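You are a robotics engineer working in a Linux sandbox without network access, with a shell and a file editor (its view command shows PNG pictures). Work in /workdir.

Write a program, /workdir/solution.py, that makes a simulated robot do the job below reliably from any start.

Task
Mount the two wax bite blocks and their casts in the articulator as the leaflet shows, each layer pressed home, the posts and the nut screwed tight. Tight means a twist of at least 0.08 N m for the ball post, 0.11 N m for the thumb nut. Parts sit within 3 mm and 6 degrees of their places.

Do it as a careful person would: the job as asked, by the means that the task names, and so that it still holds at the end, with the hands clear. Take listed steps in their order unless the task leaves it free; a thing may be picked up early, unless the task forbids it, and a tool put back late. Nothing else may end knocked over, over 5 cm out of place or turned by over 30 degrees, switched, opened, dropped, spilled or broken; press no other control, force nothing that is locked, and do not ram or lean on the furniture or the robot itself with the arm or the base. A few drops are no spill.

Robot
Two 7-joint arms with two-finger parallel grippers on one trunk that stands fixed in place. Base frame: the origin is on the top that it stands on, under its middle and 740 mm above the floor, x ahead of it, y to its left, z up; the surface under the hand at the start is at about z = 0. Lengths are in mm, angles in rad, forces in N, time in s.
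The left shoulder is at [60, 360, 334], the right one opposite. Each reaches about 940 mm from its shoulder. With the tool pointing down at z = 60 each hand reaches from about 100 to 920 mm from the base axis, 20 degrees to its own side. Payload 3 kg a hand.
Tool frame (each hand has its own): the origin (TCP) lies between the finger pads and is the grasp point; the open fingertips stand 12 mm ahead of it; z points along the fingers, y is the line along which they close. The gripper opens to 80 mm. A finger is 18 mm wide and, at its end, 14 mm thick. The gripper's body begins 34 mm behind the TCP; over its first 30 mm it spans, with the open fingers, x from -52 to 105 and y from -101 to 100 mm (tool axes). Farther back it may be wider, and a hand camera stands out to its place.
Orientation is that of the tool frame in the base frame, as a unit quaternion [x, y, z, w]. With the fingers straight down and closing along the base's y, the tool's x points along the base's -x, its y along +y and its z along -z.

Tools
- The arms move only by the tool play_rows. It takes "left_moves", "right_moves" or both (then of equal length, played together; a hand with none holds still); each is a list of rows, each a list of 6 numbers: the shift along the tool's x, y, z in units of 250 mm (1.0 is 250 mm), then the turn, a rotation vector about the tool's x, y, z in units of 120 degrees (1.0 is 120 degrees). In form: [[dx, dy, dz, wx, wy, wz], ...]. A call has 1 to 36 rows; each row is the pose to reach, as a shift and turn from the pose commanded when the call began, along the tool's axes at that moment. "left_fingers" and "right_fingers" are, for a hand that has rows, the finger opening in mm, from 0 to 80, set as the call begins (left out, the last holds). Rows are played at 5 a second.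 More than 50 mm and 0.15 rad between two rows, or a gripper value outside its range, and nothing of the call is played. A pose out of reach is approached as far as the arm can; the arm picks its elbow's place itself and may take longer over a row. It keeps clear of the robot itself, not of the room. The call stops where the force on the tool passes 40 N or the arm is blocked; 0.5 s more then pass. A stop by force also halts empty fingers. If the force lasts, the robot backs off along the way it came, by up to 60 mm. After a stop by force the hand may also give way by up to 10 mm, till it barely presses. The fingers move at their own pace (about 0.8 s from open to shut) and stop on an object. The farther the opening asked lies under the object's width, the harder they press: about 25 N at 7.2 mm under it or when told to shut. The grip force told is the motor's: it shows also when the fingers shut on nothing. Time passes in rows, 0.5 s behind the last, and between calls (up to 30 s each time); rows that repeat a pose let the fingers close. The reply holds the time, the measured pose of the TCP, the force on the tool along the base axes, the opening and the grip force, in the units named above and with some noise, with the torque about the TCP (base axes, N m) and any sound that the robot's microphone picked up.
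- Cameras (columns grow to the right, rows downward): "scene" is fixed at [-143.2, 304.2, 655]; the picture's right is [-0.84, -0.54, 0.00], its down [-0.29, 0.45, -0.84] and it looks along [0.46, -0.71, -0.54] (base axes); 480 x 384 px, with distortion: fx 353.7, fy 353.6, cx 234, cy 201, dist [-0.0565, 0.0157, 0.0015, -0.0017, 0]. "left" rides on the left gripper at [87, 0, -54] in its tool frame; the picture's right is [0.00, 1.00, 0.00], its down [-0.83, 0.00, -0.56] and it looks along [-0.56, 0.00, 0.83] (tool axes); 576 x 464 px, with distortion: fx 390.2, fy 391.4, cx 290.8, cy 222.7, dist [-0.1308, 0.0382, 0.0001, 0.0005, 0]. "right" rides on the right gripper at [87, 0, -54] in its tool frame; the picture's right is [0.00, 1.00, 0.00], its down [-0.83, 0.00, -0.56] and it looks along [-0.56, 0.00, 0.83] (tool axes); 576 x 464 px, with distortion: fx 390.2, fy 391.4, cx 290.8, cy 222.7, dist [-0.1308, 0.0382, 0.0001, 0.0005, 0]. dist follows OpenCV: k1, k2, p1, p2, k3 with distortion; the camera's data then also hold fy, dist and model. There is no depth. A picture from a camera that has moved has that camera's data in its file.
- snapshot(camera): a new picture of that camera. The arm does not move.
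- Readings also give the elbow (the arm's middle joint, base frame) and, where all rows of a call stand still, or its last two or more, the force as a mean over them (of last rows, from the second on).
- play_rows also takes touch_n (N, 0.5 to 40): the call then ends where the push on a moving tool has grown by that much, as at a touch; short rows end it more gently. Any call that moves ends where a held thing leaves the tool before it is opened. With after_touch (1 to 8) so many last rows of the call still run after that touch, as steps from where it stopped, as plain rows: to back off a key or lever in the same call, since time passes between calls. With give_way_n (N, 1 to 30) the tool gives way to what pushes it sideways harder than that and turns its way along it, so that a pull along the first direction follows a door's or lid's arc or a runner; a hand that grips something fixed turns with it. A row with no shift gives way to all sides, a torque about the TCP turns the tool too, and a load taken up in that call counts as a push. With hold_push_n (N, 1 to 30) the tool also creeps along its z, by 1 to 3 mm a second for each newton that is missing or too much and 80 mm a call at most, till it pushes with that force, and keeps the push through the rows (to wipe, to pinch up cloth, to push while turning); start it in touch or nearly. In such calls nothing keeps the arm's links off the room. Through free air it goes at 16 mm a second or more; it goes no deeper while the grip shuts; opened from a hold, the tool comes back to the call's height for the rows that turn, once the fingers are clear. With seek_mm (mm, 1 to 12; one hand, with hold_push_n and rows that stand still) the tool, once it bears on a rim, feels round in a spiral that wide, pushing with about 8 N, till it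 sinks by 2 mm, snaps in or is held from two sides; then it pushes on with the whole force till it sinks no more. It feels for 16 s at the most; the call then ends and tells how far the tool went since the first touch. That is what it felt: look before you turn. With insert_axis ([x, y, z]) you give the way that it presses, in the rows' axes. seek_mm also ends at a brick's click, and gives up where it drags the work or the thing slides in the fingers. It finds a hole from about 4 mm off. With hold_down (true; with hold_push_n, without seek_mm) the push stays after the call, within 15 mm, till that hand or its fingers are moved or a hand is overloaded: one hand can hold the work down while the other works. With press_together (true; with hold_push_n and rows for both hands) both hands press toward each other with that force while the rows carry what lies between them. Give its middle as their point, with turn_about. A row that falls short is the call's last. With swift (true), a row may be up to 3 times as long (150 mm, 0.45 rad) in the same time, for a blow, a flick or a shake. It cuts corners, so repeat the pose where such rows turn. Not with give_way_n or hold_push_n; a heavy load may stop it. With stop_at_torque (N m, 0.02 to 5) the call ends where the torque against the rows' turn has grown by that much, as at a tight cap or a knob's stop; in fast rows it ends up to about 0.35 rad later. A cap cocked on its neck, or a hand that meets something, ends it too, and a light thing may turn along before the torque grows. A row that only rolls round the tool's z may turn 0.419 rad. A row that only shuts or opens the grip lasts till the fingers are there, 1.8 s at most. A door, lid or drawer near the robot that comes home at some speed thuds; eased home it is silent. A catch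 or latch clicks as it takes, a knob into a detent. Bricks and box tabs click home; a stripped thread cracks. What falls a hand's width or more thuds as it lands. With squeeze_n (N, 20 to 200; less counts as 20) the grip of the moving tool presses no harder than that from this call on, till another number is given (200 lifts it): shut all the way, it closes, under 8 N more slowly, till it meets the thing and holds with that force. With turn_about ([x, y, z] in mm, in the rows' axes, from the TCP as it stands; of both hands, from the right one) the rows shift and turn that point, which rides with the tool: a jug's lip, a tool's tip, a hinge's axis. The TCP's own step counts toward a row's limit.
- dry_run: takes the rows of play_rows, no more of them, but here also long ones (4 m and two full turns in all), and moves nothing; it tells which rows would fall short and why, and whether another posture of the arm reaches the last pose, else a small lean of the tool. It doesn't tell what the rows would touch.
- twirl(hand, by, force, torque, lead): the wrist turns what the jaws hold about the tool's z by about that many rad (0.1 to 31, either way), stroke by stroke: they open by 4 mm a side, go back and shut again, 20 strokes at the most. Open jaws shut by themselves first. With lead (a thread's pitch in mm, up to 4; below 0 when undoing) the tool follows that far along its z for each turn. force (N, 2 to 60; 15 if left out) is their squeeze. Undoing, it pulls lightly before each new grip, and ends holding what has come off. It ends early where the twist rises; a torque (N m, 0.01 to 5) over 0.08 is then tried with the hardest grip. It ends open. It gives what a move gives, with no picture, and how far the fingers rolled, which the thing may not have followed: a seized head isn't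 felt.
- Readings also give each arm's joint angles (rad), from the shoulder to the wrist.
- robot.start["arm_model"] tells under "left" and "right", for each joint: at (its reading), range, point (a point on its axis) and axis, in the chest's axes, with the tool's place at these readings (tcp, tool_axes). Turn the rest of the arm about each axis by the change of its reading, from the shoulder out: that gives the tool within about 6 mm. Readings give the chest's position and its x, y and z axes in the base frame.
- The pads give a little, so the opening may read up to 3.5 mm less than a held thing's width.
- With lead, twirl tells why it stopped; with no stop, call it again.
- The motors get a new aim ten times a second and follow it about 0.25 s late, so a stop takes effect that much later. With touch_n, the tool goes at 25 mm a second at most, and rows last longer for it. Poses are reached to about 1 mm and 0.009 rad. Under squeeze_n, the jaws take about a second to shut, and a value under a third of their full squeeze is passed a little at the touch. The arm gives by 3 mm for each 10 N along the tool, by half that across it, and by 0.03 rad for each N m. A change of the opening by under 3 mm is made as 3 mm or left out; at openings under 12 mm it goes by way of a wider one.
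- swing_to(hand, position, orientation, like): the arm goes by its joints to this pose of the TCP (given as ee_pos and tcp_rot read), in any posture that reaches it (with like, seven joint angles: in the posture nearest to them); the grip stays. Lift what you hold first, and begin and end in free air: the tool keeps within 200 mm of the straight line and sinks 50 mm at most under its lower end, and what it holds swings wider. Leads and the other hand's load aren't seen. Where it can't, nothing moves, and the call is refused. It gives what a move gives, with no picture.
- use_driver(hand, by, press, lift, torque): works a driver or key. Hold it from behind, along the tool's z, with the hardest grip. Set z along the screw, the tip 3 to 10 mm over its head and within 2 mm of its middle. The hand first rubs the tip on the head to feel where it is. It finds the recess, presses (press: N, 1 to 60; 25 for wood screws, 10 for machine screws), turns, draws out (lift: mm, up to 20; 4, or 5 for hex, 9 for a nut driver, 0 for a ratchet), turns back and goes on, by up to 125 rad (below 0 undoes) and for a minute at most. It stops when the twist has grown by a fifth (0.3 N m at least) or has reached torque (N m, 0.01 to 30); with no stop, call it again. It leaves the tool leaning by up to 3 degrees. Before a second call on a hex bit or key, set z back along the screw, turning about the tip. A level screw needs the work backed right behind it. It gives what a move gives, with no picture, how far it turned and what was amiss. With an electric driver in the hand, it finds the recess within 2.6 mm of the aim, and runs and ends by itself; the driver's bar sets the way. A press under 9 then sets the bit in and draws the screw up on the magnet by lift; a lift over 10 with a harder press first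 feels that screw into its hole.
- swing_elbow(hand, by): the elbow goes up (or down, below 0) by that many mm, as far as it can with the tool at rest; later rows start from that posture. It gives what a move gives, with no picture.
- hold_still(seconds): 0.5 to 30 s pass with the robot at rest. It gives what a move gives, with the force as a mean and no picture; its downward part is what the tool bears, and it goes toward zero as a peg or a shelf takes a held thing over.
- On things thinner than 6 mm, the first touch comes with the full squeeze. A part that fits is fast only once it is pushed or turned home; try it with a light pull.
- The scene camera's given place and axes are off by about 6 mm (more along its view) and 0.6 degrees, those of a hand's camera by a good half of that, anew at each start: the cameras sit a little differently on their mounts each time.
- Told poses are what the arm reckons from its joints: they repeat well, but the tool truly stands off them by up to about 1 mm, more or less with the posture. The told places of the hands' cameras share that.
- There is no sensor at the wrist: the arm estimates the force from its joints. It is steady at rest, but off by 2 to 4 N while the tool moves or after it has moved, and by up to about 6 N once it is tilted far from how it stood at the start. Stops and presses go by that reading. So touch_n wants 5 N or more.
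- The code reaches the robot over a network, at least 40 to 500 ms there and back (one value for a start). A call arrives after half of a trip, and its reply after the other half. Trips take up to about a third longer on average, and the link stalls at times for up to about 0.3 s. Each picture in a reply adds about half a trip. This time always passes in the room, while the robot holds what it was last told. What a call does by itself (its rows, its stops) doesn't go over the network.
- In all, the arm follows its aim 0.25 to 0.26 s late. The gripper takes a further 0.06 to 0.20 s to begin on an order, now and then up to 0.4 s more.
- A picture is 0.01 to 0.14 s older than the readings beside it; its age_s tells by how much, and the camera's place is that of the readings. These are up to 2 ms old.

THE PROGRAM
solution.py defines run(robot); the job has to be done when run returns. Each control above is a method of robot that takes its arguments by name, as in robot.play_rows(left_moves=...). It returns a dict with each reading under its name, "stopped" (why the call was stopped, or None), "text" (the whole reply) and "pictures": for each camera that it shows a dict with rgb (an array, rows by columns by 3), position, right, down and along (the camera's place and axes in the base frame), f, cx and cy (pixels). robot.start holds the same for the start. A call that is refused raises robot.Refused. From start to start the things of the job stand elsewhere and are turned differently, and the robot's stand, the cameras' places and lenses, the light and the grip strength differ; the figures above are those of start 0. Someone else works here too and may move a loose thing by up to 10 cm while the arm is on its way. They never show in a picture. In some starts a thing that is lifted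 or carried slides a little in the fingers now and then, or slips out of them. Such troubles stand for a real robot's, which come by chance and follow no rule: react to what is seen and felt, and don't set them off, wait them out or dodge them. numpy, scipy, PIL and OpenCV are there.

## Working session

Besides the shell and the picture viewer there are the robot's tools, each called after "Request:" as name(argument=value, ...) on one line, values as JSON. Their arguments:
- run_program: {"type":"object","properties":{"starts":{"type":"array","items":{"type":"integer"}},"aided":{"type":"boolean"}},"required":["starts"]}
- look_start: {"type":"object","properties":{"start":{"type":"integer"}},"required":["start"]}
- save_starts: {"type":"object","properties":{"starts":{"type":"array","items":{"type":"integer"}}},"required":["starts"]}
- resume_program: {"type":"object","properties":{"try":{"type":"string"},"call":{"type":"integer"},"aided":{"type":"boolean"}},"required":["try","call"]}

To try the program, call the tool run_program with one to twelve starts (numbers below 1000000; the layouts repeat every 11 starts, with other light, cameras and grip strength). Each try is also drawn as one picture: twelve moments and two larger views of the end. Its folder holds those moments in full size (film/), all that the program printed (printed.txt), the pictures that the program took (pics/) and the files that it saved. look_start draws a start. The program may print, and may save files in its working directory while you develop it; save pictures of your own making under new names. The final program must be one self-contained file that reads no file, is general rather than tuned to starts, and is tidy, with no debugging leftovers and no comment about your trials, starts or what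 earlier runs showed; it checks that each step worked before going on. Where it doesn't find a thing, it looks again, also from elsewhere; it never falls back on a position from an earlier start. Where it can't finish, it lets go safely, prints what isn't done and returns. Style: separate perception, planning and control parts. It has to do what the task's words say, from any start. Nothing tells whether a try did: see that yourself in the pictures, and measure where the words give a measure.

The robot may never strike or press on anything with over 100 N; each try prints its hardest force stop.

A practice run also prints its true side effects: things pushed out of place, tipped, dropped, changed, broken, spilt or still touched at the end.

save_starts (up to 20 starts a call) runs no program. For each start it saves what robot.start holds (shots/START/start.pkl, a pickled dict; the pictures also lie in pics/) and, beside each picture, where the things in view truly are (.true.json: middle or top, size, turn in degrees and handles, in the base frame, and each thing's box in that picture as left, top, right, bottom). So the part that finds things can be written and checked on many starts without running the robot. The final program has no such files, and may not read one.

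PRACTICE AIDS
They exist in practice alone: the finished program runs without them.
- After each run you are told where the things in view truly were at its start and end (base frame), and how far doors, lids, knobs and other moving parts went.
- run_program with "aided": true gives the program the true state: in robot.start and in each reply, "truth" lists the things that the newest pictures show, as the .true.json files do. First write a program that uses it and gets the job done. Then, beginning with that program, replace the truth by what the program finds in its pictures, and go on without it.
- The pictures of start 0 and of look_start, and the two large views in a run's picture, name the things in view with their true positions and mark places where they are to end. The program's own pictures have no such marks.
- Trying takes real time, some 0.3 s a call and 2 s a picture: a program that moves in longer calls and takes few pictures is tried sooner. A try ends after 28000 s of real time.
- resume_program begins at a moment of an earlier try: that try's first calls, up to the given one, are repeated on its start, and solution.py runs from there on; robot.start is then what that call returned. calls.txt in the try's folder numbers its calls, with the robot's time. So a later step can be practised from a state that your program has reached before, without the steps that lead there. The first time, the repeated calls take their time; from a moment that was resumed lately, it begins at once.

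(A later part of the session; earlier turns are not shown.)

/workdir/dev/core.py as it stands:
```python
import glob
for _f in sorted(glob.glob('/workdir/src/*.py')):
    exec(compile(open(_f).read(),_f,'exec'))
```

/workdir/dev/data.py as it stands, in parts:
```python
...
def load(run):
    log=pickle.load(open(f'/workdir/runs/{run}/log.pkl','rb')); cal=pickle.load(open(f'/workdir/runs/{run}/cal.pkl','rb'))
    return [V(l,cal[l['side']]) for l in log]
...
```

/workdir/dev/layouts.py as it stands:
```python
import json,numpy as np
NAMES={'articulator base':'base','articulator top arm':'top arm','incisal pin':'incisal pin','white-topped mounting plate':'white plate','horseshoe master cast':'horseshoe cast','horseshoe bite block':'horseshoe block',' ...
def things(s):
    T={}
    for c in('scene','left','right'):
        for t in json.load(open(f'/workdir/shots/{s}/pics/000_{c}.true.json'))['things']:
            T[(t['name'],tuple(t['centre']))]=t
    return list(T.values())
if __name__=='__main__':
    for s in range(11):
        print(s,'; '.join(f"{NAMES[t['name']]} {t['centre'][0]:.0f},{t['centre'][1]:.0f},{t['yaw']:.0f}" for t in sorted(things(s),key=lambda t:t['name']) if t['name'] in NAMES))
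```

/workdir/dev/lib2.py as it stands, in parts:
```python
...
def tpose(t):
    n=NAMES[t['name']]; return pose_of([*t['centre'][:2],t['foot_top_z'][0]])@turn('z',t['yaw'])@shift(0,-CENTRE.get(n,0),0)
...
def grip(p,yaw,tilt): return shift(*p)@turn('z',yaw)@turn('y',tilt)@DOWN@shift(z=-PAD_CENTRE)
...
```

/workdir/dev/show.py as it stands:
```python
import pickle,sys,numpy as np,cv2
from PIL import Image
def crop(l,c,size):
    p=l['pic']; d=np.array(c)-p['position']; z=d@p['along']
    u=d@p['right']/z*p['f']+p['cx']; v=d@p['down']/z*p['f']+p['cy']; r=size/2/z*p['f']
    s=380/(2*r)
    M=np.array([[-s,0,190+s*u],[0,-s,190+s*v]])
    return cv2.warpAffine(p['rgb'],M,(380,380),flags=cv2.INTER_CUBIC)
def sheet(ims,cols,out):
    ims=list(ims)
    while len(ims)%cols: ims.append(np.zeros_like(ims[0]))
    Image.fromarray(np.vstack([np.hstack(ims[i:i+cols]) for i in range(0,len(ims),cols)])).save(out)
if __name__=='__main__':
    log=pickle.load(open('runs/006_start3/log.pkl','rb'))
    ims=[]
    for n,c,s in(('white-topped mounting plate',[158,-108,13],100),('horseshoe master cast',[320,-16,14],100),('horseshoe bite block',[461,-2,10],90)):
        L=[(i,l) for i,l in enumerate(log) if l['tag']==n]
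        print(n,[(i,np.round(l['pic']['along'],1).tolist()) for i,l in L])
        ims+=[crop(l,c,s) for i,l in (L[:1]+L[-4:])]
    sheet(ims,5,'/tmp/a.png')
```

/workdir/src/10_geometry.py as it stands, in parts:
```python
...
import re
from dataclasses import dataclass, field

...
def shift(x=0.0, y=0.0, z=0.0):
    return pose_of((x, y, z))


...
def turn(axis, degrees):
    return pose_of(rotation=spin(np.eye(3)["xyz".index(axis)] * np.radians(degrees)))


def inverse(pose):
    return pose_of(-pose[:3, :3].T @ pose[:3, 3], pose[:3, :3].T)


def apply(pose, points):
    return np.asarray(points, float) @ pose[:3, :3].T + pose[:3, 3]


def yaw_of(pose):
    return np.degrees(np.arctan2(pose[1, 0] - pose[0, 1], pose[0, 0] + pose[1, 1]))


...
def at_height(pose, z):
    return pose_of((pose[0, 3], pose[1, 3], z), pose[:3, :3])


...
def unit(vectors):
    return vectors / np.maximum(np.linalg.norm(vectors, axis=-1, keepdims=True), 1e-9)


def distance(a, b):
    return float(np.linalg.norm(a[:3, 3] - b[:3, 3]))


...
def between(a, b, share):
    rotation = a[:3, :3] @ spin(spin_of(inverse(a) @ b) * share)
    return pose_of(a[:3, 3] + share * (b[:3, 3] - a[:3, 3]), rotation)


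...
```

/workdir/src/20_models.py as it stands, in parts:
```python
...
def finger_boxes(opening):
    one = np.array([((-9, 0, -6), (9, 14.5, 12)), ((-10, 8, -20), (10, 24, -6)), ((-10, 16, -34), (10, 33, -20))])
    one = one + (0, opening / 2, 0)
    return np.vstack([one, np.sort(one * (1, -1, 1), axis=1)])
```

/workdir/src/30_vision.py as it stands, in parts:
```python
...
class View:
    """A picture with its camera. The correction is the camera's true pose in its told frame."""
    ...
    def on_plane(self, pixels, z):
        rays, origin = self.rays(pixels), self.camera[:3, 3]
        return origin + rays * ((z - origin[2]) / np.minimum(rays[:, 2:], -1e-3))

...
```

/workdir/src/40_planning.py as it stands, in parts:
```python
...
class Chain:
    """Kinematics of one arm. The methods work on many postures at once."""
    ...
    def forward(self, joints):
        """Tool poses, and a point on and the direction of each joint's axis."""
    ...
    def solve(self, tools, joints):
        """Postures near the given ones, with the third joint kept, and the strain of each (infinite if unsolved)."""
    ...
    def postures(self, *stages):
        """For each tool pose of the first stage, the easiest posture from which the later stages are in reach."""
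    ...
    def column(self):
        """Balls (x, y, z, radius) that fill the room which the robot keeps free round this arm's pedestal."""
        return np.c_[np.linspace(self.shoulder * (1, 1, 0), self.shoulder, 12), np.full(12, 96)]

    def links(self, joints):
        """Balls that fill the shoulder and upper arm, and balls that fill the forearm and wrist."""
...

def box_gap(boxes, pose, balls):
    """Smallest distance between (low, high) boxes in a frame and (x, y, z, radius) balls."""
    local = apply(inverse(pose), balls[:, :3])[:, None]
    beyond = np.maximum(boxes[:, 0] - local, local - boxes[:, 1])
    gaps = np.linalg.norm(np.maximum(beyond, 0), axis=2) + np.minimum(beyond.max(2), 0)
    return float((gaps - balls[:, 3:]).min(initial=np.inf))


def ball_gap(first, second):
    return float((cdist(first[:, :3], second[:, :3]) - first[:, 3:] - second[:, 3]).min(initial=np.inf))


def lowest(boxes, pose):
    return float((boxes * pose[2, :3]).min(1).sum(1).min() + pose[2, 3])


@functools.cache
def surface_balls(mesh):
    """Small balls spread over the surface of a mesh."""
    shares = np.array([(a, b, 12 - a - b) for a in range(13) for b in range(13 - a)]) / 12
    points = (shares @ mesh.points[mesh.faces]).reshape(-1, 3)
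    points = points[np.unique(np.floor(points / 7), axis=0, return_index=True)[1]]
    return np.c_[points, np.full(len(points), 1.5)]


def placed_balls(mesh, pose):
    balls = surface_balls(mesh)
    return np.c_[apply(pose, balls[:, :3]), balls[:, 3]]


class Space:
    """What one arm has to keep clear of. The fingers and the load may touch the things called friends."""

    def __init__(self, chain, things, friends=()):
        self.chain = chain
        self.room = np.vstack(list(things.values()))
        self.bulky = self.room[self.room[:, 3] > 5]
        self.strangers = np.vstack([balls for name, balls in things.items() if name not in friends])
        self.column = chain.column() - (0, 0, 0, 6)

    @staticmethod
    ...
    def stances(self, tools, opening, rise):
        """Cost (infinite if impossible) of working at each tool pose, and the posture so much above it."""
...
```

View /tmp/a.png

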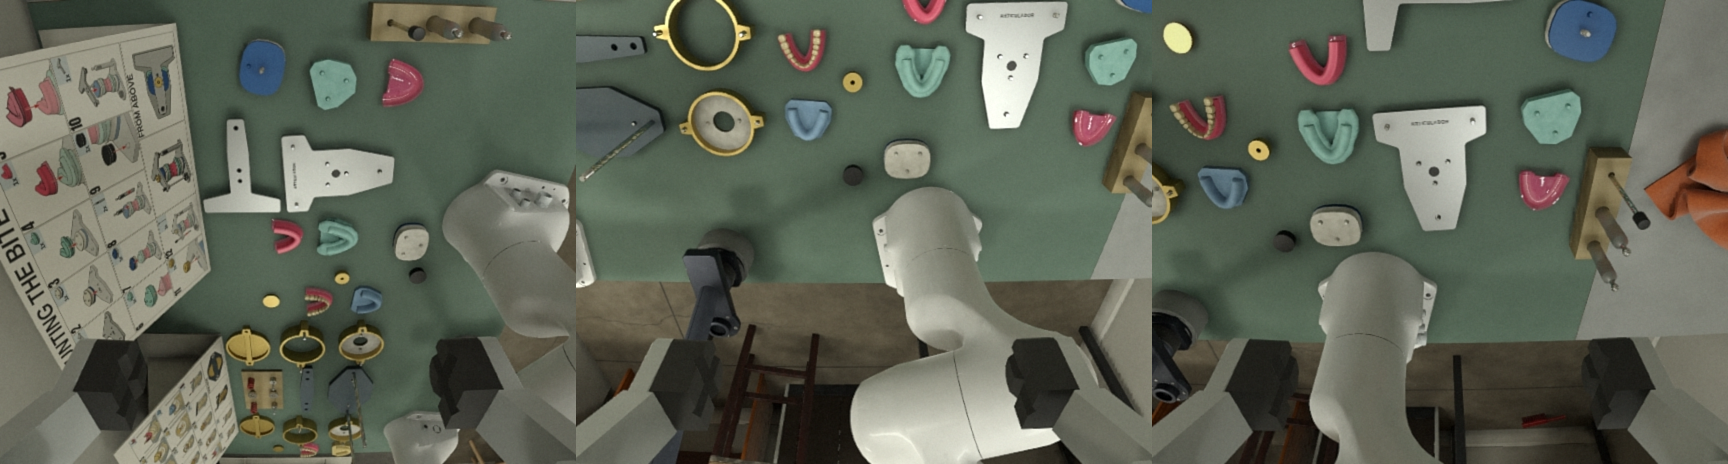

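```bash
cd /workdir; python3 - <<'EOF'
import sys; sys.path.insert(0,'dev')
from layouts import *
import pickle
for s in range(11):
    T=things(s)
    if s==0:
        T={(t['name'],tuple(t['centre'])):t for t in T+[t for l in pickle.load(open('runs/019_start0/views.pkl','rb')) for t in l['truth']]}.values()
    y0=[t for t in T if t['name']=='articulator top arm'][0]['centre'][1]
    print(s,y0,'; '.join(f"{t['name']} {t['centre'][0]:.0f},{t['centre'][1]-y0:.0f} h{t['foot_top_z'][1] if 'foot_top_z' in t else t.get('top_z')}" for t in T if t['name'] not in NAMES))
EOF
```

```text
0 -462.0 flasking leaflet 642,607 h265.0; flask lid 490,432 h12.0; clamp spring 491,552 h33.0; blue stone cast 244,292 h21.0; waxed lower denture 341,292 h21.0
1 -162.0 knock-out disc 435,292 h8.0; waxed lower denture 340,292 h21.0
2 -162.0 orange towel 251,-421 h61.0
3 -162.0 orange towel 251,-421 h61.0
4 -461.0 flasking leaflet 642,606 h265.0; flask lid 490,431 h12.0; clamp spring 491,551 h33.0
5 -162.0 orange towel 251,-421 h61.0
6 -162.0 orange towel 251,-421 h61.0
7 -162.0 orange towel 251,-421 h61.0
8 -457.0 flasking leaflet 642,602 h265.0; flask lid 490,427 h12.0; clamp spring 491,547 h33.0
9 -161.0 orange towel 251,-422 h61.0
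10 -162.0 orange towel 251,-421 h61.0
```

```bash
cd /workdir; cat > /tmp/o.py <<'EOF'
import sys; sys.path.insert(0,'/workdir/dev')
from shapes import *
V=pickle.load(open('runs/019_start0/views.pkl','rb'))[-2:]
a,b=[View(l['pic']) for l in V]
print(a.on_plane([(352,385)],10),b.on_plane([(655-576,125)],10))
for z in(100,130,160,190,220): print(z,a.on_plane([(365,445)],z),b.on_plane([(583-576,178)],z))
for l in V: print([ (t['name'],t['centre'],t.get('foot_top_z')) for t in l['truth']])
EOF
python3 /tmp/o.py
```

```text
[[250.07 125.76  10.  ]] [[239.36  69.07  10.  ]]
100 [[215.15 253.78 100.  ]] [[198.78 147.02 100.  ]]
130 [[227.36 189.13 130.  ]] [[214.5  120.85 130.  ]]
160 [[239.56 124.49 160.  ]] [[230.21  94.67 160.  ]]
190 [[251.77  59.84 190.  ]] [[245.92  68.49 190.  ]]
220 [[263.97  -4.8  220.  ]] [[261.63  42.32 220.  ]]
[('articulator base', [321.0, -452.0, 12.0], [0.0, 23.0]), ('articulator top arm', [475.0, -462.0, 9.0], [0.0, 17.0]), ('incisal pin', [270.0, -672.0, 69.0], [6.0, 133.0]), ('white-topped mounting plate', [184.0, -316.0, 13.0], [0.0, 25.0]), ('horseshoe master cast', [315.0, -329.0, 14.0], [0.0, 28.0]), ('horseshoe bite block', [400.0, -329.0, 10.0], [0.0, 21.0]), ('palate bite block', [239.0, -591.0, 10.0], [0.0, 21.0]), ('keyed master cast', [336.0, -592.0, 13.0], [0.0, 26.0]), ('blue-topped mounting plate', [434.0, -611.0, 19.0], [0.0, 37.0]), ('ball post', [163.0, -673.0, 64.0], [6.0, 122.0]), ('ball post', [218.0, -672.0, 64.0], [6.0, 122.0]), ('incisal table', [155.0, -234.0, 7.0], [0.0, 13.0]), ('thumb nut', [301.0, -236.0, 8.0], [0.0, 15.0])]
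[('articulator base', [321.0, -452.0, 12.0], [0.0, 23.0]), ('articulator top arm', [475.0, -462.0, 9.0], [0.0, 17.0]), ('incisal pin', [270.0, -672.0, 69.0], [6.0, 133.0]), ('white-topped mounting plate', [184.0, -316.0, 13.0], [0.0, 25.0]), ('horseshoe master cast', [315.0, -329.0, 14.0], [0.0, 28.0]), ('horseshoe bite block', [400.0, -329.0, 10.0], [0.0, 21.0]), ('palate bite block', [239.0, -591.0, 10.0], [0.0, 21.0]), ('keyed master cast', [336.0, -592.0, 13.0], [0.0, 26.0]), ('blue-topped mounting plate', [434.0, -611.0, 19.0], [0.0, 37.0]), ('ball post', [163.0, -673.0, 64.0], [6.0, 122.0]), ('ball post', [218.0, -672.0, 64.0], [6.0, 122.0]), ('incisal table', [155.0, -234.0, 7.0], [0.0, 13.0]), ('thumb nut', [301.0, -236.0, 8.0], [0.0, 15.0])]
```

```bash
cd /workdir; cat > /tmp/m.py <<'EOF'
import sys,time; sys.path.insert(0,'/workdir/dev')
from lib2 import *
st=pickle.load(open('shots/0/start.pkl','rb')); C={k:Chain(st,k) for k in('left','right')}
y,z=np.meshgrid(np.arange(-700,700,20),np.arange(0,270,15)); leaf=np.c_[542+0.576*z.ravel()+11.5,y.ravel(),z.ravel(),np.full(y.size,10)]
for side in sys.argv[1:]:
  c=C[side]; o=C['left' if side=='right' else 'right']; qo=o.postures(shift(300,o.shoulder[1],620)@DOWN)[0][0]
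  for x in (267,290,310,335,370):
    line=f'{side} x{x} '
    for yaw in (-180,-150,-120,-90,-75,-60,-45,-30,0):
        B=shift(x,-458)@turn('z',yaw); D={'base':placed_balls(MESHES['base'],B)}
        for p in LEAFLET[:8]: D[p.name]=placed_balls(p.mesh,B@p.seat)
        fr=list(D)
        D['leaf']=leaf; D['other']=np.vstack([o.column(),np.vstack(o.links(qo))+(0,0,0,20)])
        sq=Space(c,D,fr); cand=[(yy,t) for yy in range(0,360,10) for t in(-26,-20,40,48)]
        G=np.array([grip((0,0,12.5),yy,t)@shift(-4 if t>0 else 4,0,0) for yy,t in cand]); cost,q=sq.stances(B@LEAFLET[8].seat@G,44,30); i=cost.argmin()
        line+=f'| {yaw}: {cost[i]:.1f} {cand[i] if np.isfinite(cost[i]) else ""}'.ljust(22)
    print(line)
EOF
(python3 /tmp/m.py left > /tmp/f1.txt & python3 /tmp/m.py right >/tmp/f2.txt; wait); cat /tmp/f1.txt /tmp/f2.txt
```

```text
left x267 | -180: 1.4 (80, -26) | -150: 1.3 (200, 48) | -120: inf           | -90: inf            | -75: inf            | -60: inf            | -45: inf            | -30: inf            | 0: inf              
left x290 | -180: 0.9 (90, -26) | -150: 1.3 (200, 48) | -120: inf           | -90: inf            | -75: inf            | -60: inf            | -45: inf            | -30: inf            | 0: inf              
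left x310 | -180: 0.9 (90, -26) | -150: 1.3 (200, 48) | -120: inf           | -90: inf            | -75: inf            | -60: inf            | -45: inf            | -30: inf            | 0: inf              
left x335 | -180: 0.9 (90, -26) | -150: 1.1 (80, -26) | -120: 2.2 (210, 48) | -90: inf            | -75: inf            | -60: inf            | -45: inf            | -30: inf            | 0: inf              
left x370 | -180: 0.9 (90, -26) | -150: 0.9 (90, -26) | -120: 1.2 (80, -26) | -90: 1.7 (210, 48)  | -75: 1.3 (200, 48)  | -60: inf            | -45: inf            | -30: inf            | 0: inf              
right x267 | -180: 1.1 (200, 48) | -150: 1.8 (200, 48) | -120: inf           | -90: inf            | -75: 1.6 (340, 48)  | -60: 1.4 (340, 48)  | -45: 1.3 (340, 48)  | -30: 1.3 (340, 48)  | 0: 1.0 (90, -26)    
right x290 | -180: 1.1 (200, 48) | -150: 1.2 (200, 48) | -120: inf           | -90: 2.6 (340, 48)  | -75: 1.4 (340, 48)  | -60: 1.4 (340, 48)  | -45: 1.3 (340, 48)  | -30: 1.3 (340, 48)  | 0: 0.9 (90, -26)    
right x310 | -180: 1.1 (200, 48) | -150: 1.2 (200, 48) | -120: 4.9 (200, 48) | -90: 2.1 (340, 48)  | -75: 1.4 (340, 48)  | -60: 1.4 (340, 48)  | -45: 1.3 (340, 48)  | -30: 1.3 (340, 48)  | 0: 0.9 (90, -26)    
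right x335 | -180: 1.1 (200, 48) | -150: 1.2 (200, 48) | -120: 2.2 (200, 48) | -90: 1.7 (340, 48)  | -75: 1.4 (340, 48)  | -60: 1.4 (340, 48)  | -45: 1.4 (340, 48)  | -30: 1.2 (90, -26)  | 0: 0.9 (90, -26)    
right x370 | -180: 1.1 (200, 48) | -150: 1.2 (200, 48) | -120: 1.3 (200, 48) | -90: 1.5 (340, 48)  | -75: 1.5 (340, 48)  | -60: 1.4 (340, 48)  | -45: 1.2 (90, -26)  | -30: 1.1 (90, -26)  | 0: 0.9 (90, -26)    
```

```bash
cd /workdir; cat > src/25_parts.py <<'EOF'


# ----------------------------------------------------------------------------------------------
# The leaflet: what goes where, and where each part may be held
# ----------------------------------------------------------------------------------------------

@dataclass(frozen=True)
class Grip:
    """Where the pads meet a part: their middle (x, y), the height of their tips, and the turns about the
    part's z at which they may close (0 closes along y). A rough grip serves to carry but not to mount."""
    point: tuple
    turns: tuple
    width: float
    opening: float
    cost: float = 0.0
    rough: bool = False
    aside: float = 0.0

    def pose(self, yaw, tilt, roll=0.0):
        """The tool in the part's frame; a positive tilt raises the camera's side of the hand."""
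        reach = 9 * (np.cos(np.radians(tilt)) + abs(np.sin(np.radians(tilt))))
        middle = shift(*self.point) @ turn("z", yaw) @ shift(self.aside * np.sign(tilt), 0, reach)
        return middle @ turn("x", roll) @ turn("y", tilt) @ DOWN @ shift(z=-PAD_CENTRE)


def both_sides(point, yaw, *rest):
    """A grip and its mirror image."""
    return tuple(Grip((side * point[0], *point[1:]), (side * yaw, side * yaw + 180), *rest) for side in (1, -1))


@dataclass(frozen=True, eq=False)
class Part:
    name: str
    kind: str
    fixing: str
    seat: np.ndarray
    grips: tuple
    squeeze: float = 200.0
    rolls: tuple = (0,)

    @property
    def mesh(self):
        return MESHES[self.kind]

    @property
    def round(self):
        return self.kind in ROUND


ROUND = ("post", "incisal table", "thumb nut", "incisal pin")
ACROSS, ALONG, ALL_ROUND = (90, 270), (0, 180), tuple(range(0, 360, 10))
PLATE_GRIPS = (Grip((0, 0, 4), ACROSS, 69.7, 80, 0.2), Grip((0, 0, 4), ALONG, 57.6, 70),
               *both_sides((0, 0, 4), 25, 66, 78, 1.0), *both_sides((0, 0, 4), 55, 72, 80, 1.0))
POST_GRIPS = (Grip((0, 0, 79), ALL_ROUND, 18, 36),)
BASE = Part("articulator base", "base", "", np.eye(4), (Grip((0, -46, 3.5), ACROSS, 71, 80),))
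LEAFLET = (
    Part("white-topped plate", "white plate", "press", shift(z=13), PLATE_GRIPS, rolls=(0, -7, 7)),
    Part("horseshoe cast", "horseshoe cast", "press", shift(z=33.3),
         (Grip((0, 6, 5), ACROSS, 70, 80), *both_sides((20.7, 6, 14), 77, 20, 32, 1.0, True))),
    Part("horseshoe bite block", "horseshoe block", "press", shift(0, -7.4, 54.2),
         (*both_sides((20.8, 12, 10), 105, 10, 26), *both_sides((17, 1.3, 10), 115, 10, 22, 0.5))),
    Part("palate bite block", "palate block", "press", shift(0, -7.4, 74.5),
         (Grip((0, 10, 4), ACROSS, 62, 74), Grip((0, 1, 4), ALONG, 51, 66, 0.5),
          *both_sides((5.9, 8.5, 4), 124, 65, 78, 1.0, True)), 20),
    Part("keyed cast", "keyed cast", "press", shift(z=88),
         (Grip((0, 7, 8), ACROSS, 66, 78), Grip((0, -1, 8), ALONG, 58.5, 72),
          *both_sides((1.5, 4.5, 8), 125, 68, 80, 1.0)), rolls=(0, -7, 7)),
    Part("blue-topped plate", "blue plate", "press", shift(z=109.5), PLATE_GRIPS, rolls=(0, -7, 7)),
    Part("first ball post", "post", "screw", shift(*STUDS[0], 13), POST_GRIPS),
    Part("second ball post", "post", "screw", shift(*STUDS[1], 13), POST_GRIPS),
    Part("incisal table", "incisal table", "set", shift(*PEG, 13),
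         (Grip((0, 0, 3), ALL_ROUND, 31.5, 44), Grip((0, 0, 3), ALL_ROUND, 31.5, 44, 0.3, aside=4))),
    Part("top arm", "top arm", "set", shift(z=120.5), (Grip((0, 24, 9.5), ACROSS, 32, 48),), rolls=(0, -7, 7)),
    Part("thumb nut", "thumb nut", "screw", shift(z=137.5), (Grip((0, 0, 4), ALL_ROUND, 26, 40),)),
    Part("incisal pin", "incisal pin", "set", shift(*PEG, 26), (Grip((0, 0, 114), ALL_ROUND, 14, 34),)),
)
EOF
python3 - <<'EOF'
import sys; sys.path.insert(0,'/workdir/dev')
from core import *
import matplotlib
EOF
cat > /tmp/g.py <<'EOF'
import sys; sys.path.insert(0,'/workdir/dev')
from core import *
from show import sheet
ims=[]
for p in (LEAFLET[0],*LEAFLET[1:5]):
    for g in p.grips:
        im=np.full((260,260,3),255,np.uint8); P=lambda q:np.int32(np.c_[q[:,0],-q[:,1]]*2.2+130)
        for f in p.mesh.faces:
            if p.mesh.points[f,2].max()>g.point[2]: cv2.fillPoly(im,[P(p.mesh.points[f])],(220,180,180))
        T=g.pose(g.turns[0],0)
        for w,c in((g.width,(0,0,255)),(g.opening,(0,180,0))):
            for lo,hi in finger_boxes(w)[[0,3]]:
                cv2.polylines(im,[P(apply(T,[(lo[0],lo[1],0),(hi[0],lo[1],0),(hi[0],hi[1],0),(lo[0],hi[1],0)]))],True,c)
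        ims.append(im)
sheet(ims,7,'/tmp/a.png')
EOF
python3 /tmp/g.py
```

```text
Traceback (most recent call last):
  File "<stdin>", line 3, in <module>
ModuleNotFoundError: No module named 'matplotlib'
```

View /tmp/a.png

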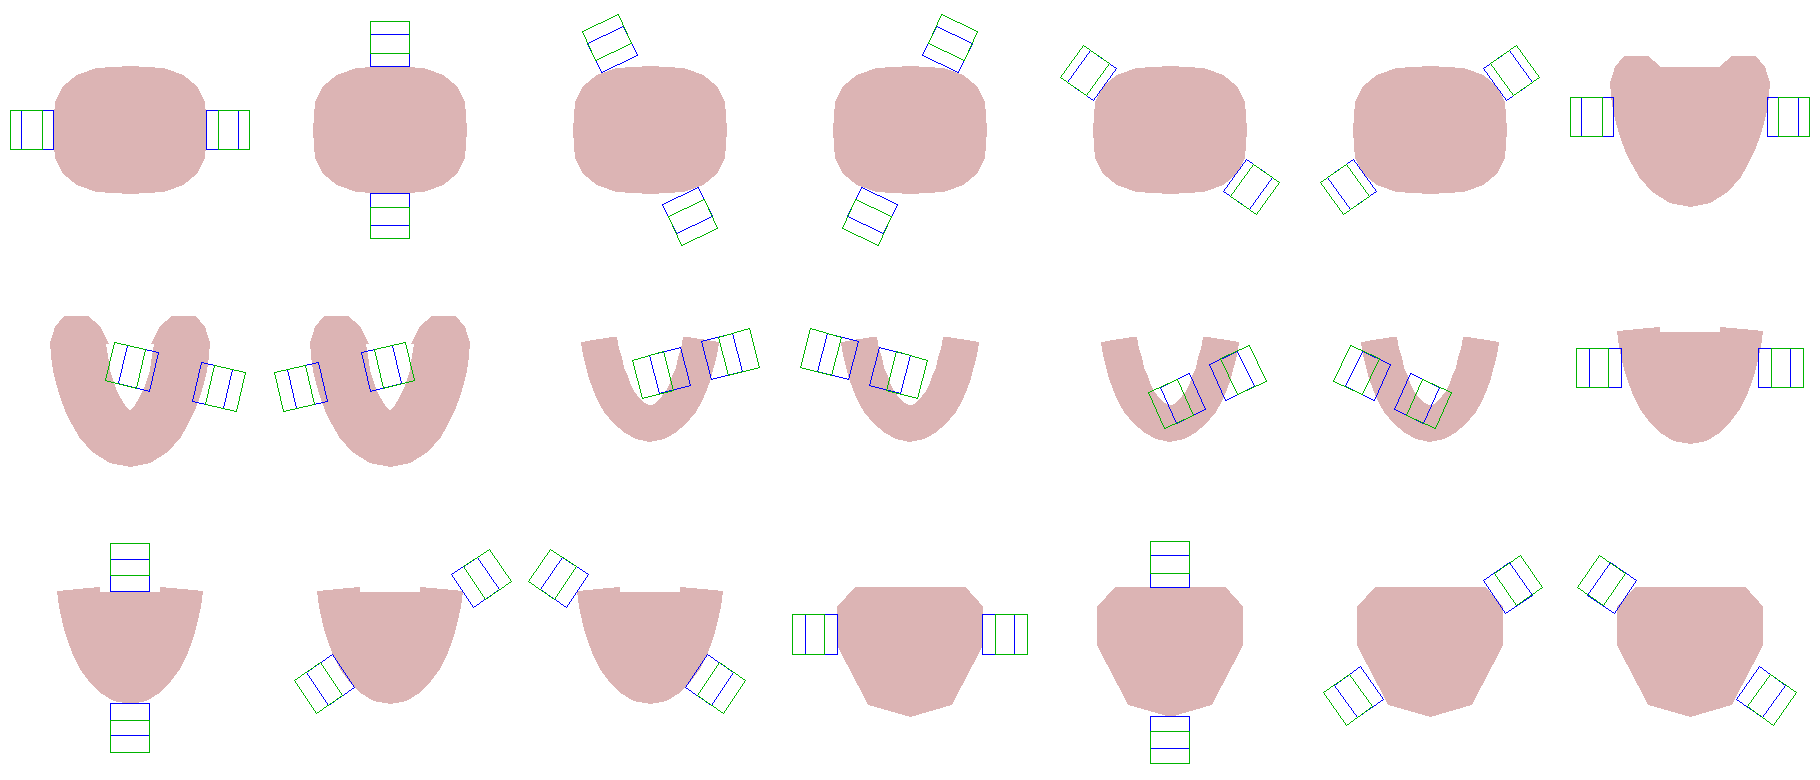

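```bash
cd /workdir; python3 - <<'EOF'
s=open('src/25_parts.py').read()
s=s.replace('''shift(z=33.3),
         (Grip((0, 6, 5), ACROSS, 70, 80), *both_sides((20.7, 6, 14), 77, 20, 32, 1.0, True))),''','''shift(z=33.3), (Grip((0, 6, 5), ACROSS, 70, 80),)),''')
s=s.replace('''         (*both_sides((20.8, 12, 10), 105, 10, 26), *both_sides((17, 1.3, 10), 115, 10, 22, 0.5))),''','''         both_sides((20.8, 12, 10), 75, 10, 24)),''')
s=s.replace("*both_sides((0, 0, 4), 25, 66, 78, 1.0), *both_sides((0, 0, 4), 55, 72, 80, 1.0))","*both_sides((0, 0, 4), 35, 68.5, 80, 1.0), *both_sides((0, 0, 4), 60, 72, 80, 1.0))")
open('src/25_parts.py','w').write(s)

s=open('src/40_planning.py').read()
a=s.index("def box_gap(")
s=s[:a]+'''def box_gap(boxes, pose, balls):
    """Smallest distance, up to ROOMY, between (low, high) boxes in a frame and (x, y, z, radius) balls."""
    local, reach = apply(inverse(pose), balls[:, :3]), balls[:, 3:] + ROOMY
    near = ((local > boxes[:, 0].min(0) - reach) & (local < boxes[:, 1].max(0) + reach)).all(1)
    beyond = np.maximum(boxes[:, 0] - local[near, None], local[near, None] - boxes[:, 1])
    gaps = np.linalg.norm(np.maximum(beyond, 0), axis=2) + np.minimum(beyond.max(2), 0)
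    return float((gaps - balls[near, 3:]).min(initial=ROOMY))


def ball_gap(first, second):
    return float((cdist(first[:, :3], second[:, :3]) - first[:, 3:] - second[:, 3]).min(initial=np.inf))


def lowest(boxes, pose):
    return float((boxes * pose[2, :3]).min(1).sum(1).min() + pose[2, 3])


@functools.cache
def surface_balls(mesh):
    """Small balls spread over the surface of a mesh, its corners included."""
    shares = np.array([(a, b, 16 - a - b) for a in range(17) for b in range(17 - a)]) / 16
    points = (shares @ mesh.points[mesh.faces]).reshape(-1, 3)
    points = points[np.argsort(-np.linalg.norm(points - points.mean(0), axis=1))]
    points = points[np.unique(np.floor(points / 8), axis=0, return_index=True)[1]]
    return np.c_[points, np.full(len(points), 0.5)]


def placed_balls(mesh, pose):
    balls = surface_balls(mesh)
    return np.c_[apply(pose, balls[:, :3]), balls[:, 3]]


def joined(groups):
    return np.vstack([np.zeros((0, 4)), *groups])


def crowding(gap):
    return np.where(gap > TIGHT, 5 * np.maximum(0, 1 - gap / ROOMY) ** 2, np.inf)


class Space:
    """What one arm has to keep clear of. Friends are things whose place is well known and that the fingers may touch."""

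    def __init__(self, chain, fixtures, things, friends=()):
        self.chain = chain
        balls = {part: placed_balls(part.mesh, pose) for part, pose in things.items()}
        self.friends = joined(balls[part] for part in balls if part in friends)
        self.strangers = joined([fixtures, *(balls[part] for part in balls if part not in friends)])
        self.room = joined([self.friends, self.strangers])
        self.tall = self.room[self.room[:, 2] + self.room[:, 3] > 50]
        self.column = chain.column() - (0, 0, 0, 6)

    def hand_gap(self, tool, opening):
        known = min(lowest(HAND_BOXES, tool), box_gap(HAND_BOXES, tool, self.friends))
        return min(max(known, 2 * known - TIGHT), box_gap(HAND_BOXES, tool, self.column),
                   box_gap(HAND_BOXES, tool, self.strangers), 2 * box_gap(finger_boxes(opening), tool, self.strangers))

    def arm_gap(self, joints):
        upper, lower = self.chain.links(joints)
        return min(ball_gap(np.vstack([upper, lower]), self.tall), ball_gap(lower[-5:], self.column) + 15,
                   lower[:, 2].min() - 90)

    def load_gap(self, mesh, pose):
        box = np.array([(mesh.points.min(0), mesh.points.max(0))])
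        return min(lowest(box, pose), box_gap(box, pose, self.room), box_gap(box, pose, self.column))

    def stances(self, tools, opening, rise):
        """Cost (infinite if impossible) of working at each tool pose, and the posture so much above it."""
        tools, gaps = np.reshape(tools, (-1, 4, 4)), []
        for tool in tools:
            gap = self.hand_gap(tool, opening)
            for z in np.linspace(rise, 0, 2 + int(rise / 40), endpoint=False) if gap > TIGHT else ():
                gap = min(gap, self.hand_gap(shift(z=z) @ tool, opening))
            gaps.append(gap)
        gaps, costs, joints = np.array(gaps), np.full(len(tools), np.inf), np.zeros((len(tools), 7))
        clear = gaps > TIGHT
        if clear.any():
            joints[clear], costs[clear] = self.chain.postures(*(shift(z=z) @ tools[clear] for z in (rise, rise / 2, 0)))
            reached = np.flatnonzero(np.isfinite(costs))
            for index, low in zip(reached, self.chain.solve(tools[reached], joints[reached])[0] if len(reached) else ()):
                gaps[index] = min(gaps[index], self.arm_gap(joints[index]), self.arm_gap(low))
        return costs + crowding(gaps), joints

    def route(self, start, goal, opening, load=None):
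        """Postures to swing through from start to goal with as much room as can be had; load is (mesh, pose in the tool)."""

        def gap(joints):
            tool = self.chain.forward(joints)[0][0]
            return min(box_gap(HAND_BOXES, tool, self.room), box_gap(finger_boxes(opening), tool, self.room),
                       box_gap(HAND_BOXES, tool, self.column), lowest(HAND_BOXES, tool), tool[2, 3] - 15,
                       self.arm_gap(joints), self.load_gap(load[0], tool @ load[1]) if load else ROOMY)

        def lifted(joints, height):
            tool = self.chain.forward(joints)[0][0]
            if tool[2, 3] > height - 15:
                return []
            outward = np.r_[unit(tool[:2, 3] - self.chain.shoulder[:2]), 0]
            tools = [shift(*outward * push) @ at_height(tool, height) for push in (0, 30, -30, 60, -60, 120, -120)]
            found, strain = self.chain.solve(tools, np.tile(joints, (len(tools), 1)))
            return list(found[np.isfinite(strain)][:1])

        def leg_gap(first, second):
            steps = np.linspace(first, second, int(np.abs(second - first).max() / 0.04) + 3)
            return min(gap(joints) + max(0, *(ROOMY - end_gap - 60 * np.abs(joints - end).max() for end, end_gap in ends))
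                       for joints in steps)

        ends, best = [(start, gap(start)), (goal, gap(goal))], (-np.inf, None)
        for height in (0, 130, 200, 270, 340, 420):
            way = [start, *lifted(start, height), *lifted(goal, height), goal]
            best = max(best, (min(leg_gap(*leg) for leg in itertools.pairwise(way)), way[1:]), key=lambda item: item[0])
            if best[0] > ROOMY - 4:
                break
        return best[1] if best[0] > 10 else None


@dataclass(frozen=True)
class Hold:
    """One way for one hand to hold a part."""
    side: str
    grip: Grip
    yaw: float
    tilt: float
    roll: float = 0.0

    @property
    def pose(self):
        return self.grip.pose(self.yaw, self.tilt, self.roll)

    @property
    def cost(self):
        return self.grip.cost + abs(self.tilt) / 50 + abs(self.roll) / 5

    @property
    def settled(self):
        """The hold once the pads have squared the part to themselves."""
        return replace(self, roll=0.0)


@dataclass
class Move:
    """Take a part in one hold and bring it to the goal in the other; they differ in yaw only for round parts."""
    cost: float
    take: Hold
    put: Hold
    goal: np.ndarray


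class Planner:
    """Chooses holds, resting places and a place for the base. Things are given as {part: pose}."""

    TILTS = (0, -10, -18, -26, 10, 18, 26, 33, 40, 47)
    EASY = 4.0

    def __init__(self, chains, fixtures, free_spots):
        self.chains, self.fixtures, self.free_spots = chains, fixtures, free_spots
        self.banned = set()

    def space(self, side, things, friends=()):
        return Space(self.chains[side], self.fixtures[side], things, friends)

    def holds(self, part, rolls=(0,)):
        return [Hold(side, grip, yaw, tilt, roll) for side in self.chains for grip in part.grips for yaw in grip.turns
                for tilt in self.TILTS for roll in rolls if not (grip.aside and abs(tilt) < 18)]

    def rate(self, holds, pose, things, friends, rise):
        """Costs of those holds that are possible on a part at this pose."""
        costs, spaces = {}, {side: self.space(side, things, friends) for side in {hold.side for hold in holds}}
        for (side, grip), group in itertools.groupby(holds, lambda hold: (hold.side, hold.grip)):
            group = list(group)
            found = spaces[side].stances([pose @ hold.pose for hold in group], grip.opening, rise)[0]
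            costs.update({hold: cost for hold, cost in zip(group, found) if np.isfinite(cost)})
        return costs

    def takes(self, part, things, holds=None):
        holds = [hold for hold in holds or self.holds(part, part.rolls) if (part, "take", hold) not in self.banned]
        costs = self.rate(holds, things[part], things, [part, *(mounted(part, things) if seated(part, things, 12) else ())], HOVER)
        return {hold: cost + hold.cost for hold, cost in costs.items()}

    def puts(self, part, things):
        """Costs of the holds with which the part can be brought to its seat; for a screw, with room to turn."""
        holds = [hold for hold in self.holds(part) if not hold.grip.rough and (part, "put", hold) not in self.banned]
        costs = self.rate(holds, things[BASE] @ part.seat, without(things, part), mounted(part, things), approach(part))
        if part.fixing != "screw":
            return costs
        strokes = {hold: [costs.get(replace(hold, yaw=(hold.yaw - step) % 360), np.inf) for step in range(0, 70, 10)]
                   for hold in costs}
        return {hold: max(stroke) for hold, stroke in strokes.items() if np.isfinite(max(stroke))}

    @staticmethod
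    def pair(part, takes, puts, goal):
        """The cheapest move that these takes and puts allow."""
        def key(hold):
            return replace(hold.settled, yaw=0) if part.round else hold.settled
        best = {key(hold): hold for hold in sorted(puts, key=puts.get, reverse=True)}
        moves = [Move(cost + puts[best[key(hold)]], hold, best[key(hold)], goal)
                 for hold, cost in takes.items() if key(hold) in best]
        return min(moves, key=lambda move: move.cost, default=Move(np.inf, None, None, goal))

    def direct(self, part, things):
        return self.pair(part, self.takes(part, things), self.puts(part, things), things[BASE] @ part.seat)

    def relay(self, part, things, later):
        """A move to a free spot from where the part is easy to mount when the things stand as they will later."""
        takes, puts = self.takes(part, things), self.puts(part, later)
        firsts = varied(takes, 5)
        seconds = varied({hold: cost + hold.cost for hold, cost in puts.items()}, 5)
        if part.round:
            seconds = [replace(hold, yaw=yaw) for hold in seconds for yaw in (0, 90, 180, 270)]
        best = Move(np.inf, None, None, things[part])
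        for x, y in self.free_spots(part, things, later) if firsts and seconds else ():
            for yaw in (0,) if part.round else yaw_of(things[part]) + np.arange(0, 360, 45):
                spot = shift(x, y) @ turn("z", yaw)
                onward = self.pair(part, self.takes(part, {**later, part: spot}, seconds), puts, spot).cost
                if onward + takes[firsts[0]] < best.cost:
                    drops = [replace(hold.settled, yaw=(hold.yaw + step) % 360) for hold in firsts
                             for step in (range(0, 360, 45) if part.round else (0,))]
                    move = self.pair(part, takes, self.rate(drops, spot, {**things, part: spot}, [part], HOVER), spot)
                    move.cost += onward
                    best = min(best, move, key=lambda item: item.cost)
            if firsts and best.cost < takes[firsts[0]] + 2:
                break
        return best

    def for_mounting(self, part, things):
        """The next move towards mounting the part: to its seat, or to a spot from where that is easier."""
        move = self.direct(part, things)
        if move.cost > self.EASY:
            detour = self.relay(part, things, things)
            if detour.cost + 1.0 < move.cost:
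                return detour
        return move

    def ahead_of(self, part, things):
        """A later part that mounting this one would shut in, and the move that sets it free; or None."""
        after = {**things, part: things[BASE] @ part.seat}
        for other in LEAFLET[LEAFLET.index(part) + 1:]:
            if other.round or distance(things[other], things[BASE]) > 200:
                continue
            then = min(self.takes(other, after).values(), default=np.inf)
            if then > self.EASY - 1 and min(self.takes(other, things).values(), default=np.inf) < then - 1:
                move = self.relay(other, things, assembled(other, things))
                if np.isfinite(move.cost):
                    return other, move
        return None

    def for_base(self, things):
        """A shift of the bare base that makes room for the hardest step, the incisal table; or None if there is enough."""
        table = next(part for part in LEAFLET if part.kind == "incisal table")

        def hardship(base):
            return min(self.puts(table, assembled(table, {**things, BASE: base})).values(), default=np.inf)

        if hardship(things[BASE]) < 2.0:
            return None
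        takes, others = self.takes(BASE, things), self.space("right", without(things, BASE)).strangers
        best, away = Move(np.inf, None, None, things[BASE]), unit(things[BASE][:2, 3])
        for length, yaw in itertools.product((45, 30), (10, -10, 20, -20)):
            goal = things[BASE] @ shift(y=length) @ turn("z", yaw)
            gap = min(ball_gap(placed_balls(BASE.mesh, between(things[BASE], goal, share)), others) for share in (0.5, 1))
            if gap > 8 and takes:
                move = self.pair(BASE, takes, self.takes(BASE, {**things, BASE: goal}), goal)
                move.cost = move.cost / 4 + hardship(goal) + crowding(gap) / 2
                best = min(best, move, key=lambda item: item.cost)
        return best if np.isfinite(best.cost) else None


def varied(costs, count):
    """The cheapest holds, one of each hand, grip and direction."""
    best = {(hold.side, hold.grip, hold.yaw // 45): hold for hold in sorted(costs, key=costs.get, reverse=True)}
    return sorted(best.values(), key=costs.get)[:count]


def without(things, part):
    return {other: pose for other, pose in things.items() if other is not part}


def seated(part, things, within=3.0):
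    return distance(things[part], things[BASE] @ part.seat) < within


def mounted(part, things):
    """The base and what stands on it when it is the part's turn."""
    return [BASE, *LEAFLET[:LEAFLET.index(part)]] if part in LEAFLET else [BASE]


def assembled(part, things):
    """The things as they will stand when it is the part's turn."""
    return {**things, **{other: things[BASE] @ other.seat for other in mounted(part, things)}}


def approach(part):
    """From how high above its seat a part has to come straight down."""
    return 135.0 if part.kind == "incisal pin" else 40.0


TIGHT, ROOMY, HOVER = 3.0, 24.0, 50.0
'''
open('src/40_planning.py','w').write(s)
s=open('src/10_geometry.py').read().replace("from dataclasses import dataclass, field","from dataclasses import dataclass, field, replace"); open('src/10_geometry.py','w').write(s)
s=open('src/25_parts.py').read().replace('LEAFLET = (\n','RACK = Part("post holder", "rack", "", np.eye(4), ())\nLEAFLET = (\n'); open('src/25_parts.py','w').write(s)
EOF
cat > dev/feas.py <<'EOF'
import sys,time; sys.path.insert(0,'/workdir/dev')
from lib2 import *
from layouts import things as tthings
def setup(s):
    st=pickle.load(open(f'/workdir/shots/{s}/start.pkl','rb')); C={k:Chain(st,k) for k in('left','right')}; TT=[t for t in tthings(s) if t['name'] in NAMES and t['name']!='bite leaflet']
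    P={NAMES[t['name']]:tpose(t) for t in TT}; posts=sorted([tpose(t) for t in TT if t['name']=='ball post'],key=lambda p:-p[0,3])
    W={BASE:P['base'],RACK:at_height(posts[0],0)}
    for p in LEAFLET: W[p]=posts.pop(0) if p.kind=='post' else P[p.kind]
    y0=-160 if P['base'][1,3]>-300 else -460
    y,z=np.meshgrid(np.arange(y0-250,y0+250,15),np.arange(0,270,12)); leaf=np.c_[542+0.576*z.ravel()+11.5,y.ravel(),z.ravel(),np.full(y.size,10)]
    x,y=np.meshgrid(np.arange(210,470,15),np.arange(y0+275,y0+500,15)); clutter=np.c_[x.ravel(),y.ravel(),np.full(x.size,25),np.full(x.size,12)]
    F={}
    for side in C:
        o=C['left' if side=='right' else 'right']; qo=o.postures(shift(300,o.shoulder[1],620)@DOWN)[0][0]
        F[side]=np.vstack([leaf,clutter,o.column(),np.vstack(o.links(qo))+(0,0,0,20),np.c_[np.linspace((-30,0,0),(-90,0,500),12),np.full(12,65)]])
    def spots(part,now,later):
        x,y=np.meshgrid(np.arange(120,540,10),np.arange(y0-230,y0+400,10)); g=np.c_[x.ravel(),y.ravel()]
        B=np.vstack([F['left'],F['right'],*[placed_balls(p.mesh,q) for w in(now,later) for p,q in w.items() if p is not part]]); B=B[B[:,2]<200]
        d=cdist(g,B[:,:2])-B[:,3]; r=np.linalg.norm(part.mesh.points[:,:2],axis=1).max()
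        room=d.min(1)-r; tall=d[:,B[:,2]+B[:,3]>55].min(1); sc=np.where(room>6,np.minimum(room,30)+0.5*np.minimum(tall,125),-1); out=[]
        while sc.max()>0 and len(out)<6:
            i=sc.argmax(); out.append(g[i]); sc[np.linalg.norm(g-g[i],axis=1)<45]=-1
        return out
    return Planner(C,F,spots),W
def fmt(h): return f'{h.side[0]} w{h.grip.width:.0f}{"a" if h.grip.aside else ""} y{h.yaw:.0f} t{h.tilt} r{h.roll:.0f}' if h else '-'
def say(n,m,t): print(f'  {n:28s} {m.cost:4.1f} {fmt(m.take):24s} {fmt(m.put):24s} {m.goal[:3,3]} {yaw_of(m.goal):.0f}  {time.time()-t:.0f}s',flush=True)
def simulate(pl,W):
    t=time.time(); m=pl.for_base(W)
    if m: say('BASE',m,t); W[BASE]=m.goal
    for part in LEAFLET:
        for k in range(3):
            t=time.time(); a=pl.ahead_of(part,W)
            if not a: break
            say('  early '+a[0].name,a[1],t); W[a[0]]=a[1].goal
        for k in range(3):
            m=pl.for_mounting(part,W); W[part]=m.goal; say(part.name if seated(part,W) else '  relay '+part.name,m,t); t=time.time()
            if seated(part,W): break
if __name__=='__main__':
    for s in map(int,sys.argv[1:]): print('== layout',s); simulate(*setup(s))
EOF
export OMP_NUM_THREADS=1 OPENBLAS_NUM_THREADS=1; (timeout 560 python3 dev/feas.py 0 2 > /tmp/f1.txt 2>&1 & timeout 560 python3 dev/feas.py 3 4 > /tmp/f2.txt 2>&1; wait); cat /tmp/f1.txt /tmp/f2.txt
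```

```text
== layout 0
  white-topped plate            inf -                        -                        [ 267.  -452.7   13. ] -86  5s
  horseshoe cast                inf -                        -                        [ 267.  -452.7   33.3] -86  3s
  horseshoe bite block          inf -                        -                        [ 259.6 -453.2   54.2] -86  4s
  palate bite block             inf -                        -                        [ 259.6 -453.2   74.5] -86  3s
  keyed cast                    inf -                        -                        [ 267.  -452.7   88. ] -86  3s
  blue-topped plate             inf -                        -                        [ 267.  -452.7  109.5] -86  5s
  first ball post               3.7 r w18 y180 t47 r0        r w18 y90 t47 r0         [ 334.3 -498.1   13. ] -86  2s
  second ball post              3.5 r w18 y130 t47 r0        r w18 y150 t47 r0        [ 327.3 -398.3   13. ] -86  3s
  incisal table                 inf -                        -                        [ 199.2 -457.4   13. ] -86  5s
  top arm                       inf -                        -                        [ 267.  -452.7  120.5] -86  1s
  thumb nut                     inf -                        -                        [ 267.  -452.7  137.5] -86  5s
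  incisal pin                   1.5 r w14 y0 t47 r0          r w14 y30 t47 r0         [ 199.2 -457.4   26. ] -86  3s
== layout 2
  white-topped plate            inf -                        -                        [ 264.  -171.9   13. ] -89  8s
  horseshoe cast                inf -                        -                        [ 264.  -171.9   33.3] -89  2s
  horseshoe bite block          inf -                        -                        [ 256.6 -172.    54.2] -89  2s
  palate bite block             inf -                        -                        [ 256.6 -172.    74.5] -89  2s
  keyed cast                    inf -                        -                        [ 264.  -171.9   88. ] -89  2s
  blue-topped plate             inf -                        -                        [ 264.  -171.9  109.5] -89  3s
  first ball post               4.2 r w18 y180 t47 r0        r w18 y120 t47 r0        [ 328.9 -220.8   13. ] -89  4s
  second ball post              4.1 r w18 y300 t47 r0        r w18 y160 t47 r0        [ 327.1 -120.8   13. ] -89  5s
  incisal table                 inf -                        -                        [ 196.  -173.1   13. ] -89  8s
  top arm                       inf -                        -                        [ 264.  -171.9  120.5] -89  0s
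  thumb nut                     inf -                        -                        [ 264.  -171.9  137.5] -89  5s
  incisal pin                   0.4 l w14 y10 t-10 r0        l w14 y0 t-10 r0         [ 196.  -173.1   26. ] -89  3s
== layout 3
  white-topped plate            inf -                        -                        [ 307.  -163.5   13. ] -96  9s
  horseshoe cast                inf -                        -                        [ 307.  -163.5   33.3] -96  3s
  horseshoe bite block          inf -                        -                        [ 299.6 -162.7   54.2] -96  3s
  palate bite block             inf -                        -                        [ 299.6 -162.7   74.5] -96  2s
  keyed cast                    inf -                        -                        [ 307.  -163.5   88. ] -96  3s
  blue-topped plate             inf -                        -                        [ 307.  -163.5  109.5] -96  5s
  first ball post               4.6 r w18 y180 t47 r0        r w18 y120 t47 r0        [ 365.4 -219.9   13. ] -96  6s
  second ball post              4.3 l w18 y300 t47 r0        l w18 y150 t47 r0        [ 375.8 -120.5   13. ] -96  6s
  incisal table                 inf -                        -                        [ 239.3 -156.4   13. ] -96  10s
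  top arm                       inf -                        -                        [ 307.  -163.5  120.5] -96  0s
  thumb nut                     inf -                        -                        [ 307.  -163.5  137.5] -96  6s
  incisal pin                   0.4 l w14 y190 t10 r0        l w14 y30 t10 r0         [ 239.3 -156.4   26. ] -96  4s
== layout 4
  white-topped plate            inf -                        -                        [ 282.  -469.7   13. ] -87  5s
  horseshoe cast                inf -                        -                        [ 282.  -469.7   33.3] -87  3s
  horseshoe bite block          inf -                        -                        [ 274.6 -470.1   54.2] -87  3s
  palate bite block             inf -                        -                        [ 274.6 -470.1   74.5] -87  3s
  keyed cast                    inf -                        -                        [ 282.  -469.7   88. ] -87  2s
  blue-topped plate             inf -                        -                        [ 282.  -469.7  109.5] -87  5s
  first ball post               3.7 r w18 y0 t47 r0          r w18 y90 t47 r0         [ 348.5 -516.3   13. ] -87  2s
  second ball post              3.5 r w18 y130 t47 r0        r w18 y150 t47 r0        [ 343.3 -416.5   13. ] -87  3s
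  incisal table                 inf -                        -                        [ 214.1 -473.3   13. ] -87  5s
  top arm                       inf -                        -                        [ 282.  -469.7  120.5] -87  1s
  thumb nut                     inf -                        -                        [ 282.  -469.7  137.5] -87  5s
  incisal pin                   1.2 r w14 y0 t47 r0          r w14 y20 t47 r0         [ 214.1 -473.3   26. ] -87  2s
```

```bash
cd /workdir; sed -i 's/lower\[:, 2\].min() - 90)/lower[:, 2].min() - 50)/' src/40_planning.py; python3 - <<'EOF'
import sys; sys.path.insert(0,'/workdir/dev')
from lib2 import *
st=pickle.load(open('shots/0/start.pkl','rb')); c=Chain(st,'right'); q=c.postures(shift(460,-360,100)@DOWN)[0][0]
T,P,A=[x[0] for x in c.forward(q)]; print(P,A,T,q); print(c.links(q))
EOF
```

```text
[[  60.1 -360.   334.2]
 [  60.1 -360.   334.2]
 [  85.6 -359.9  649.2]
 [ 167.8 -360.   642.5]
 [ 372.  -360.1  307. ]
 [ 372.  -360.1  307. ]
 [ 460.  -360.   200. ]] [[ 0.   0.   1. ]
 [ 0.   1.   0. ]
 [ 0.1 -0.   1. ]
 [ 0.   1.  -0. ]
 [ 0.3 -0.  -0.9]
 [ 0.   1.  -0. ]
 [ 0.  -0.  -1. ]] [[  -1.   -0.    0.  460.]
 [  -0.    1.    0. -360.]
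 [  -0.    0.   -1.  100.]
 [   0.    0.    0.    1.]] [-0.   0.1  0.   2.7 -0.   0.3 -0. ]
(array([[  60.1, -420. ,  334.2,   60. ],
       [  60.1, -360. ,  334.2,   60. ],
       [  60.2, -300. ,  334.2,   60. ],
       [  60.1, -360. ,  334.2,   60. ],
       [  65.2, -360. ,  397.2,   60. ],
       [  70.3, -360. ,  460.2,   60. ],
       [  75.4, -360. ,  523.2,   60. ],
       [  80.5, -359.9,  586.2,   60. ],
       [  85.6, -359.9,  649.2,   60. ]]), array([[ 167.8, -360. ,  642.5,   50. ],
       [ 201.8, -360. ,  586.6,   50. ],
       [ 235.9, -360. ,  530.7,   50. ],
       [ 269.9, -360.1,  474.8,   50. ],
       [ 304. , -360.1,  418.9,   50. ],
       [ 338. , -360.1,  362.9,   50. ],
       [ 372. , -360.1,  307. ,   50. ],
       [ 372. , -315.1,  307. ,   50. ],
       [ 372. , -405.1,  307. ,   50. ],
       [ 460. , -360. ,  230. ,   50. ],
       [ 460. , -360. ,  170. ,   50. ]]))
```

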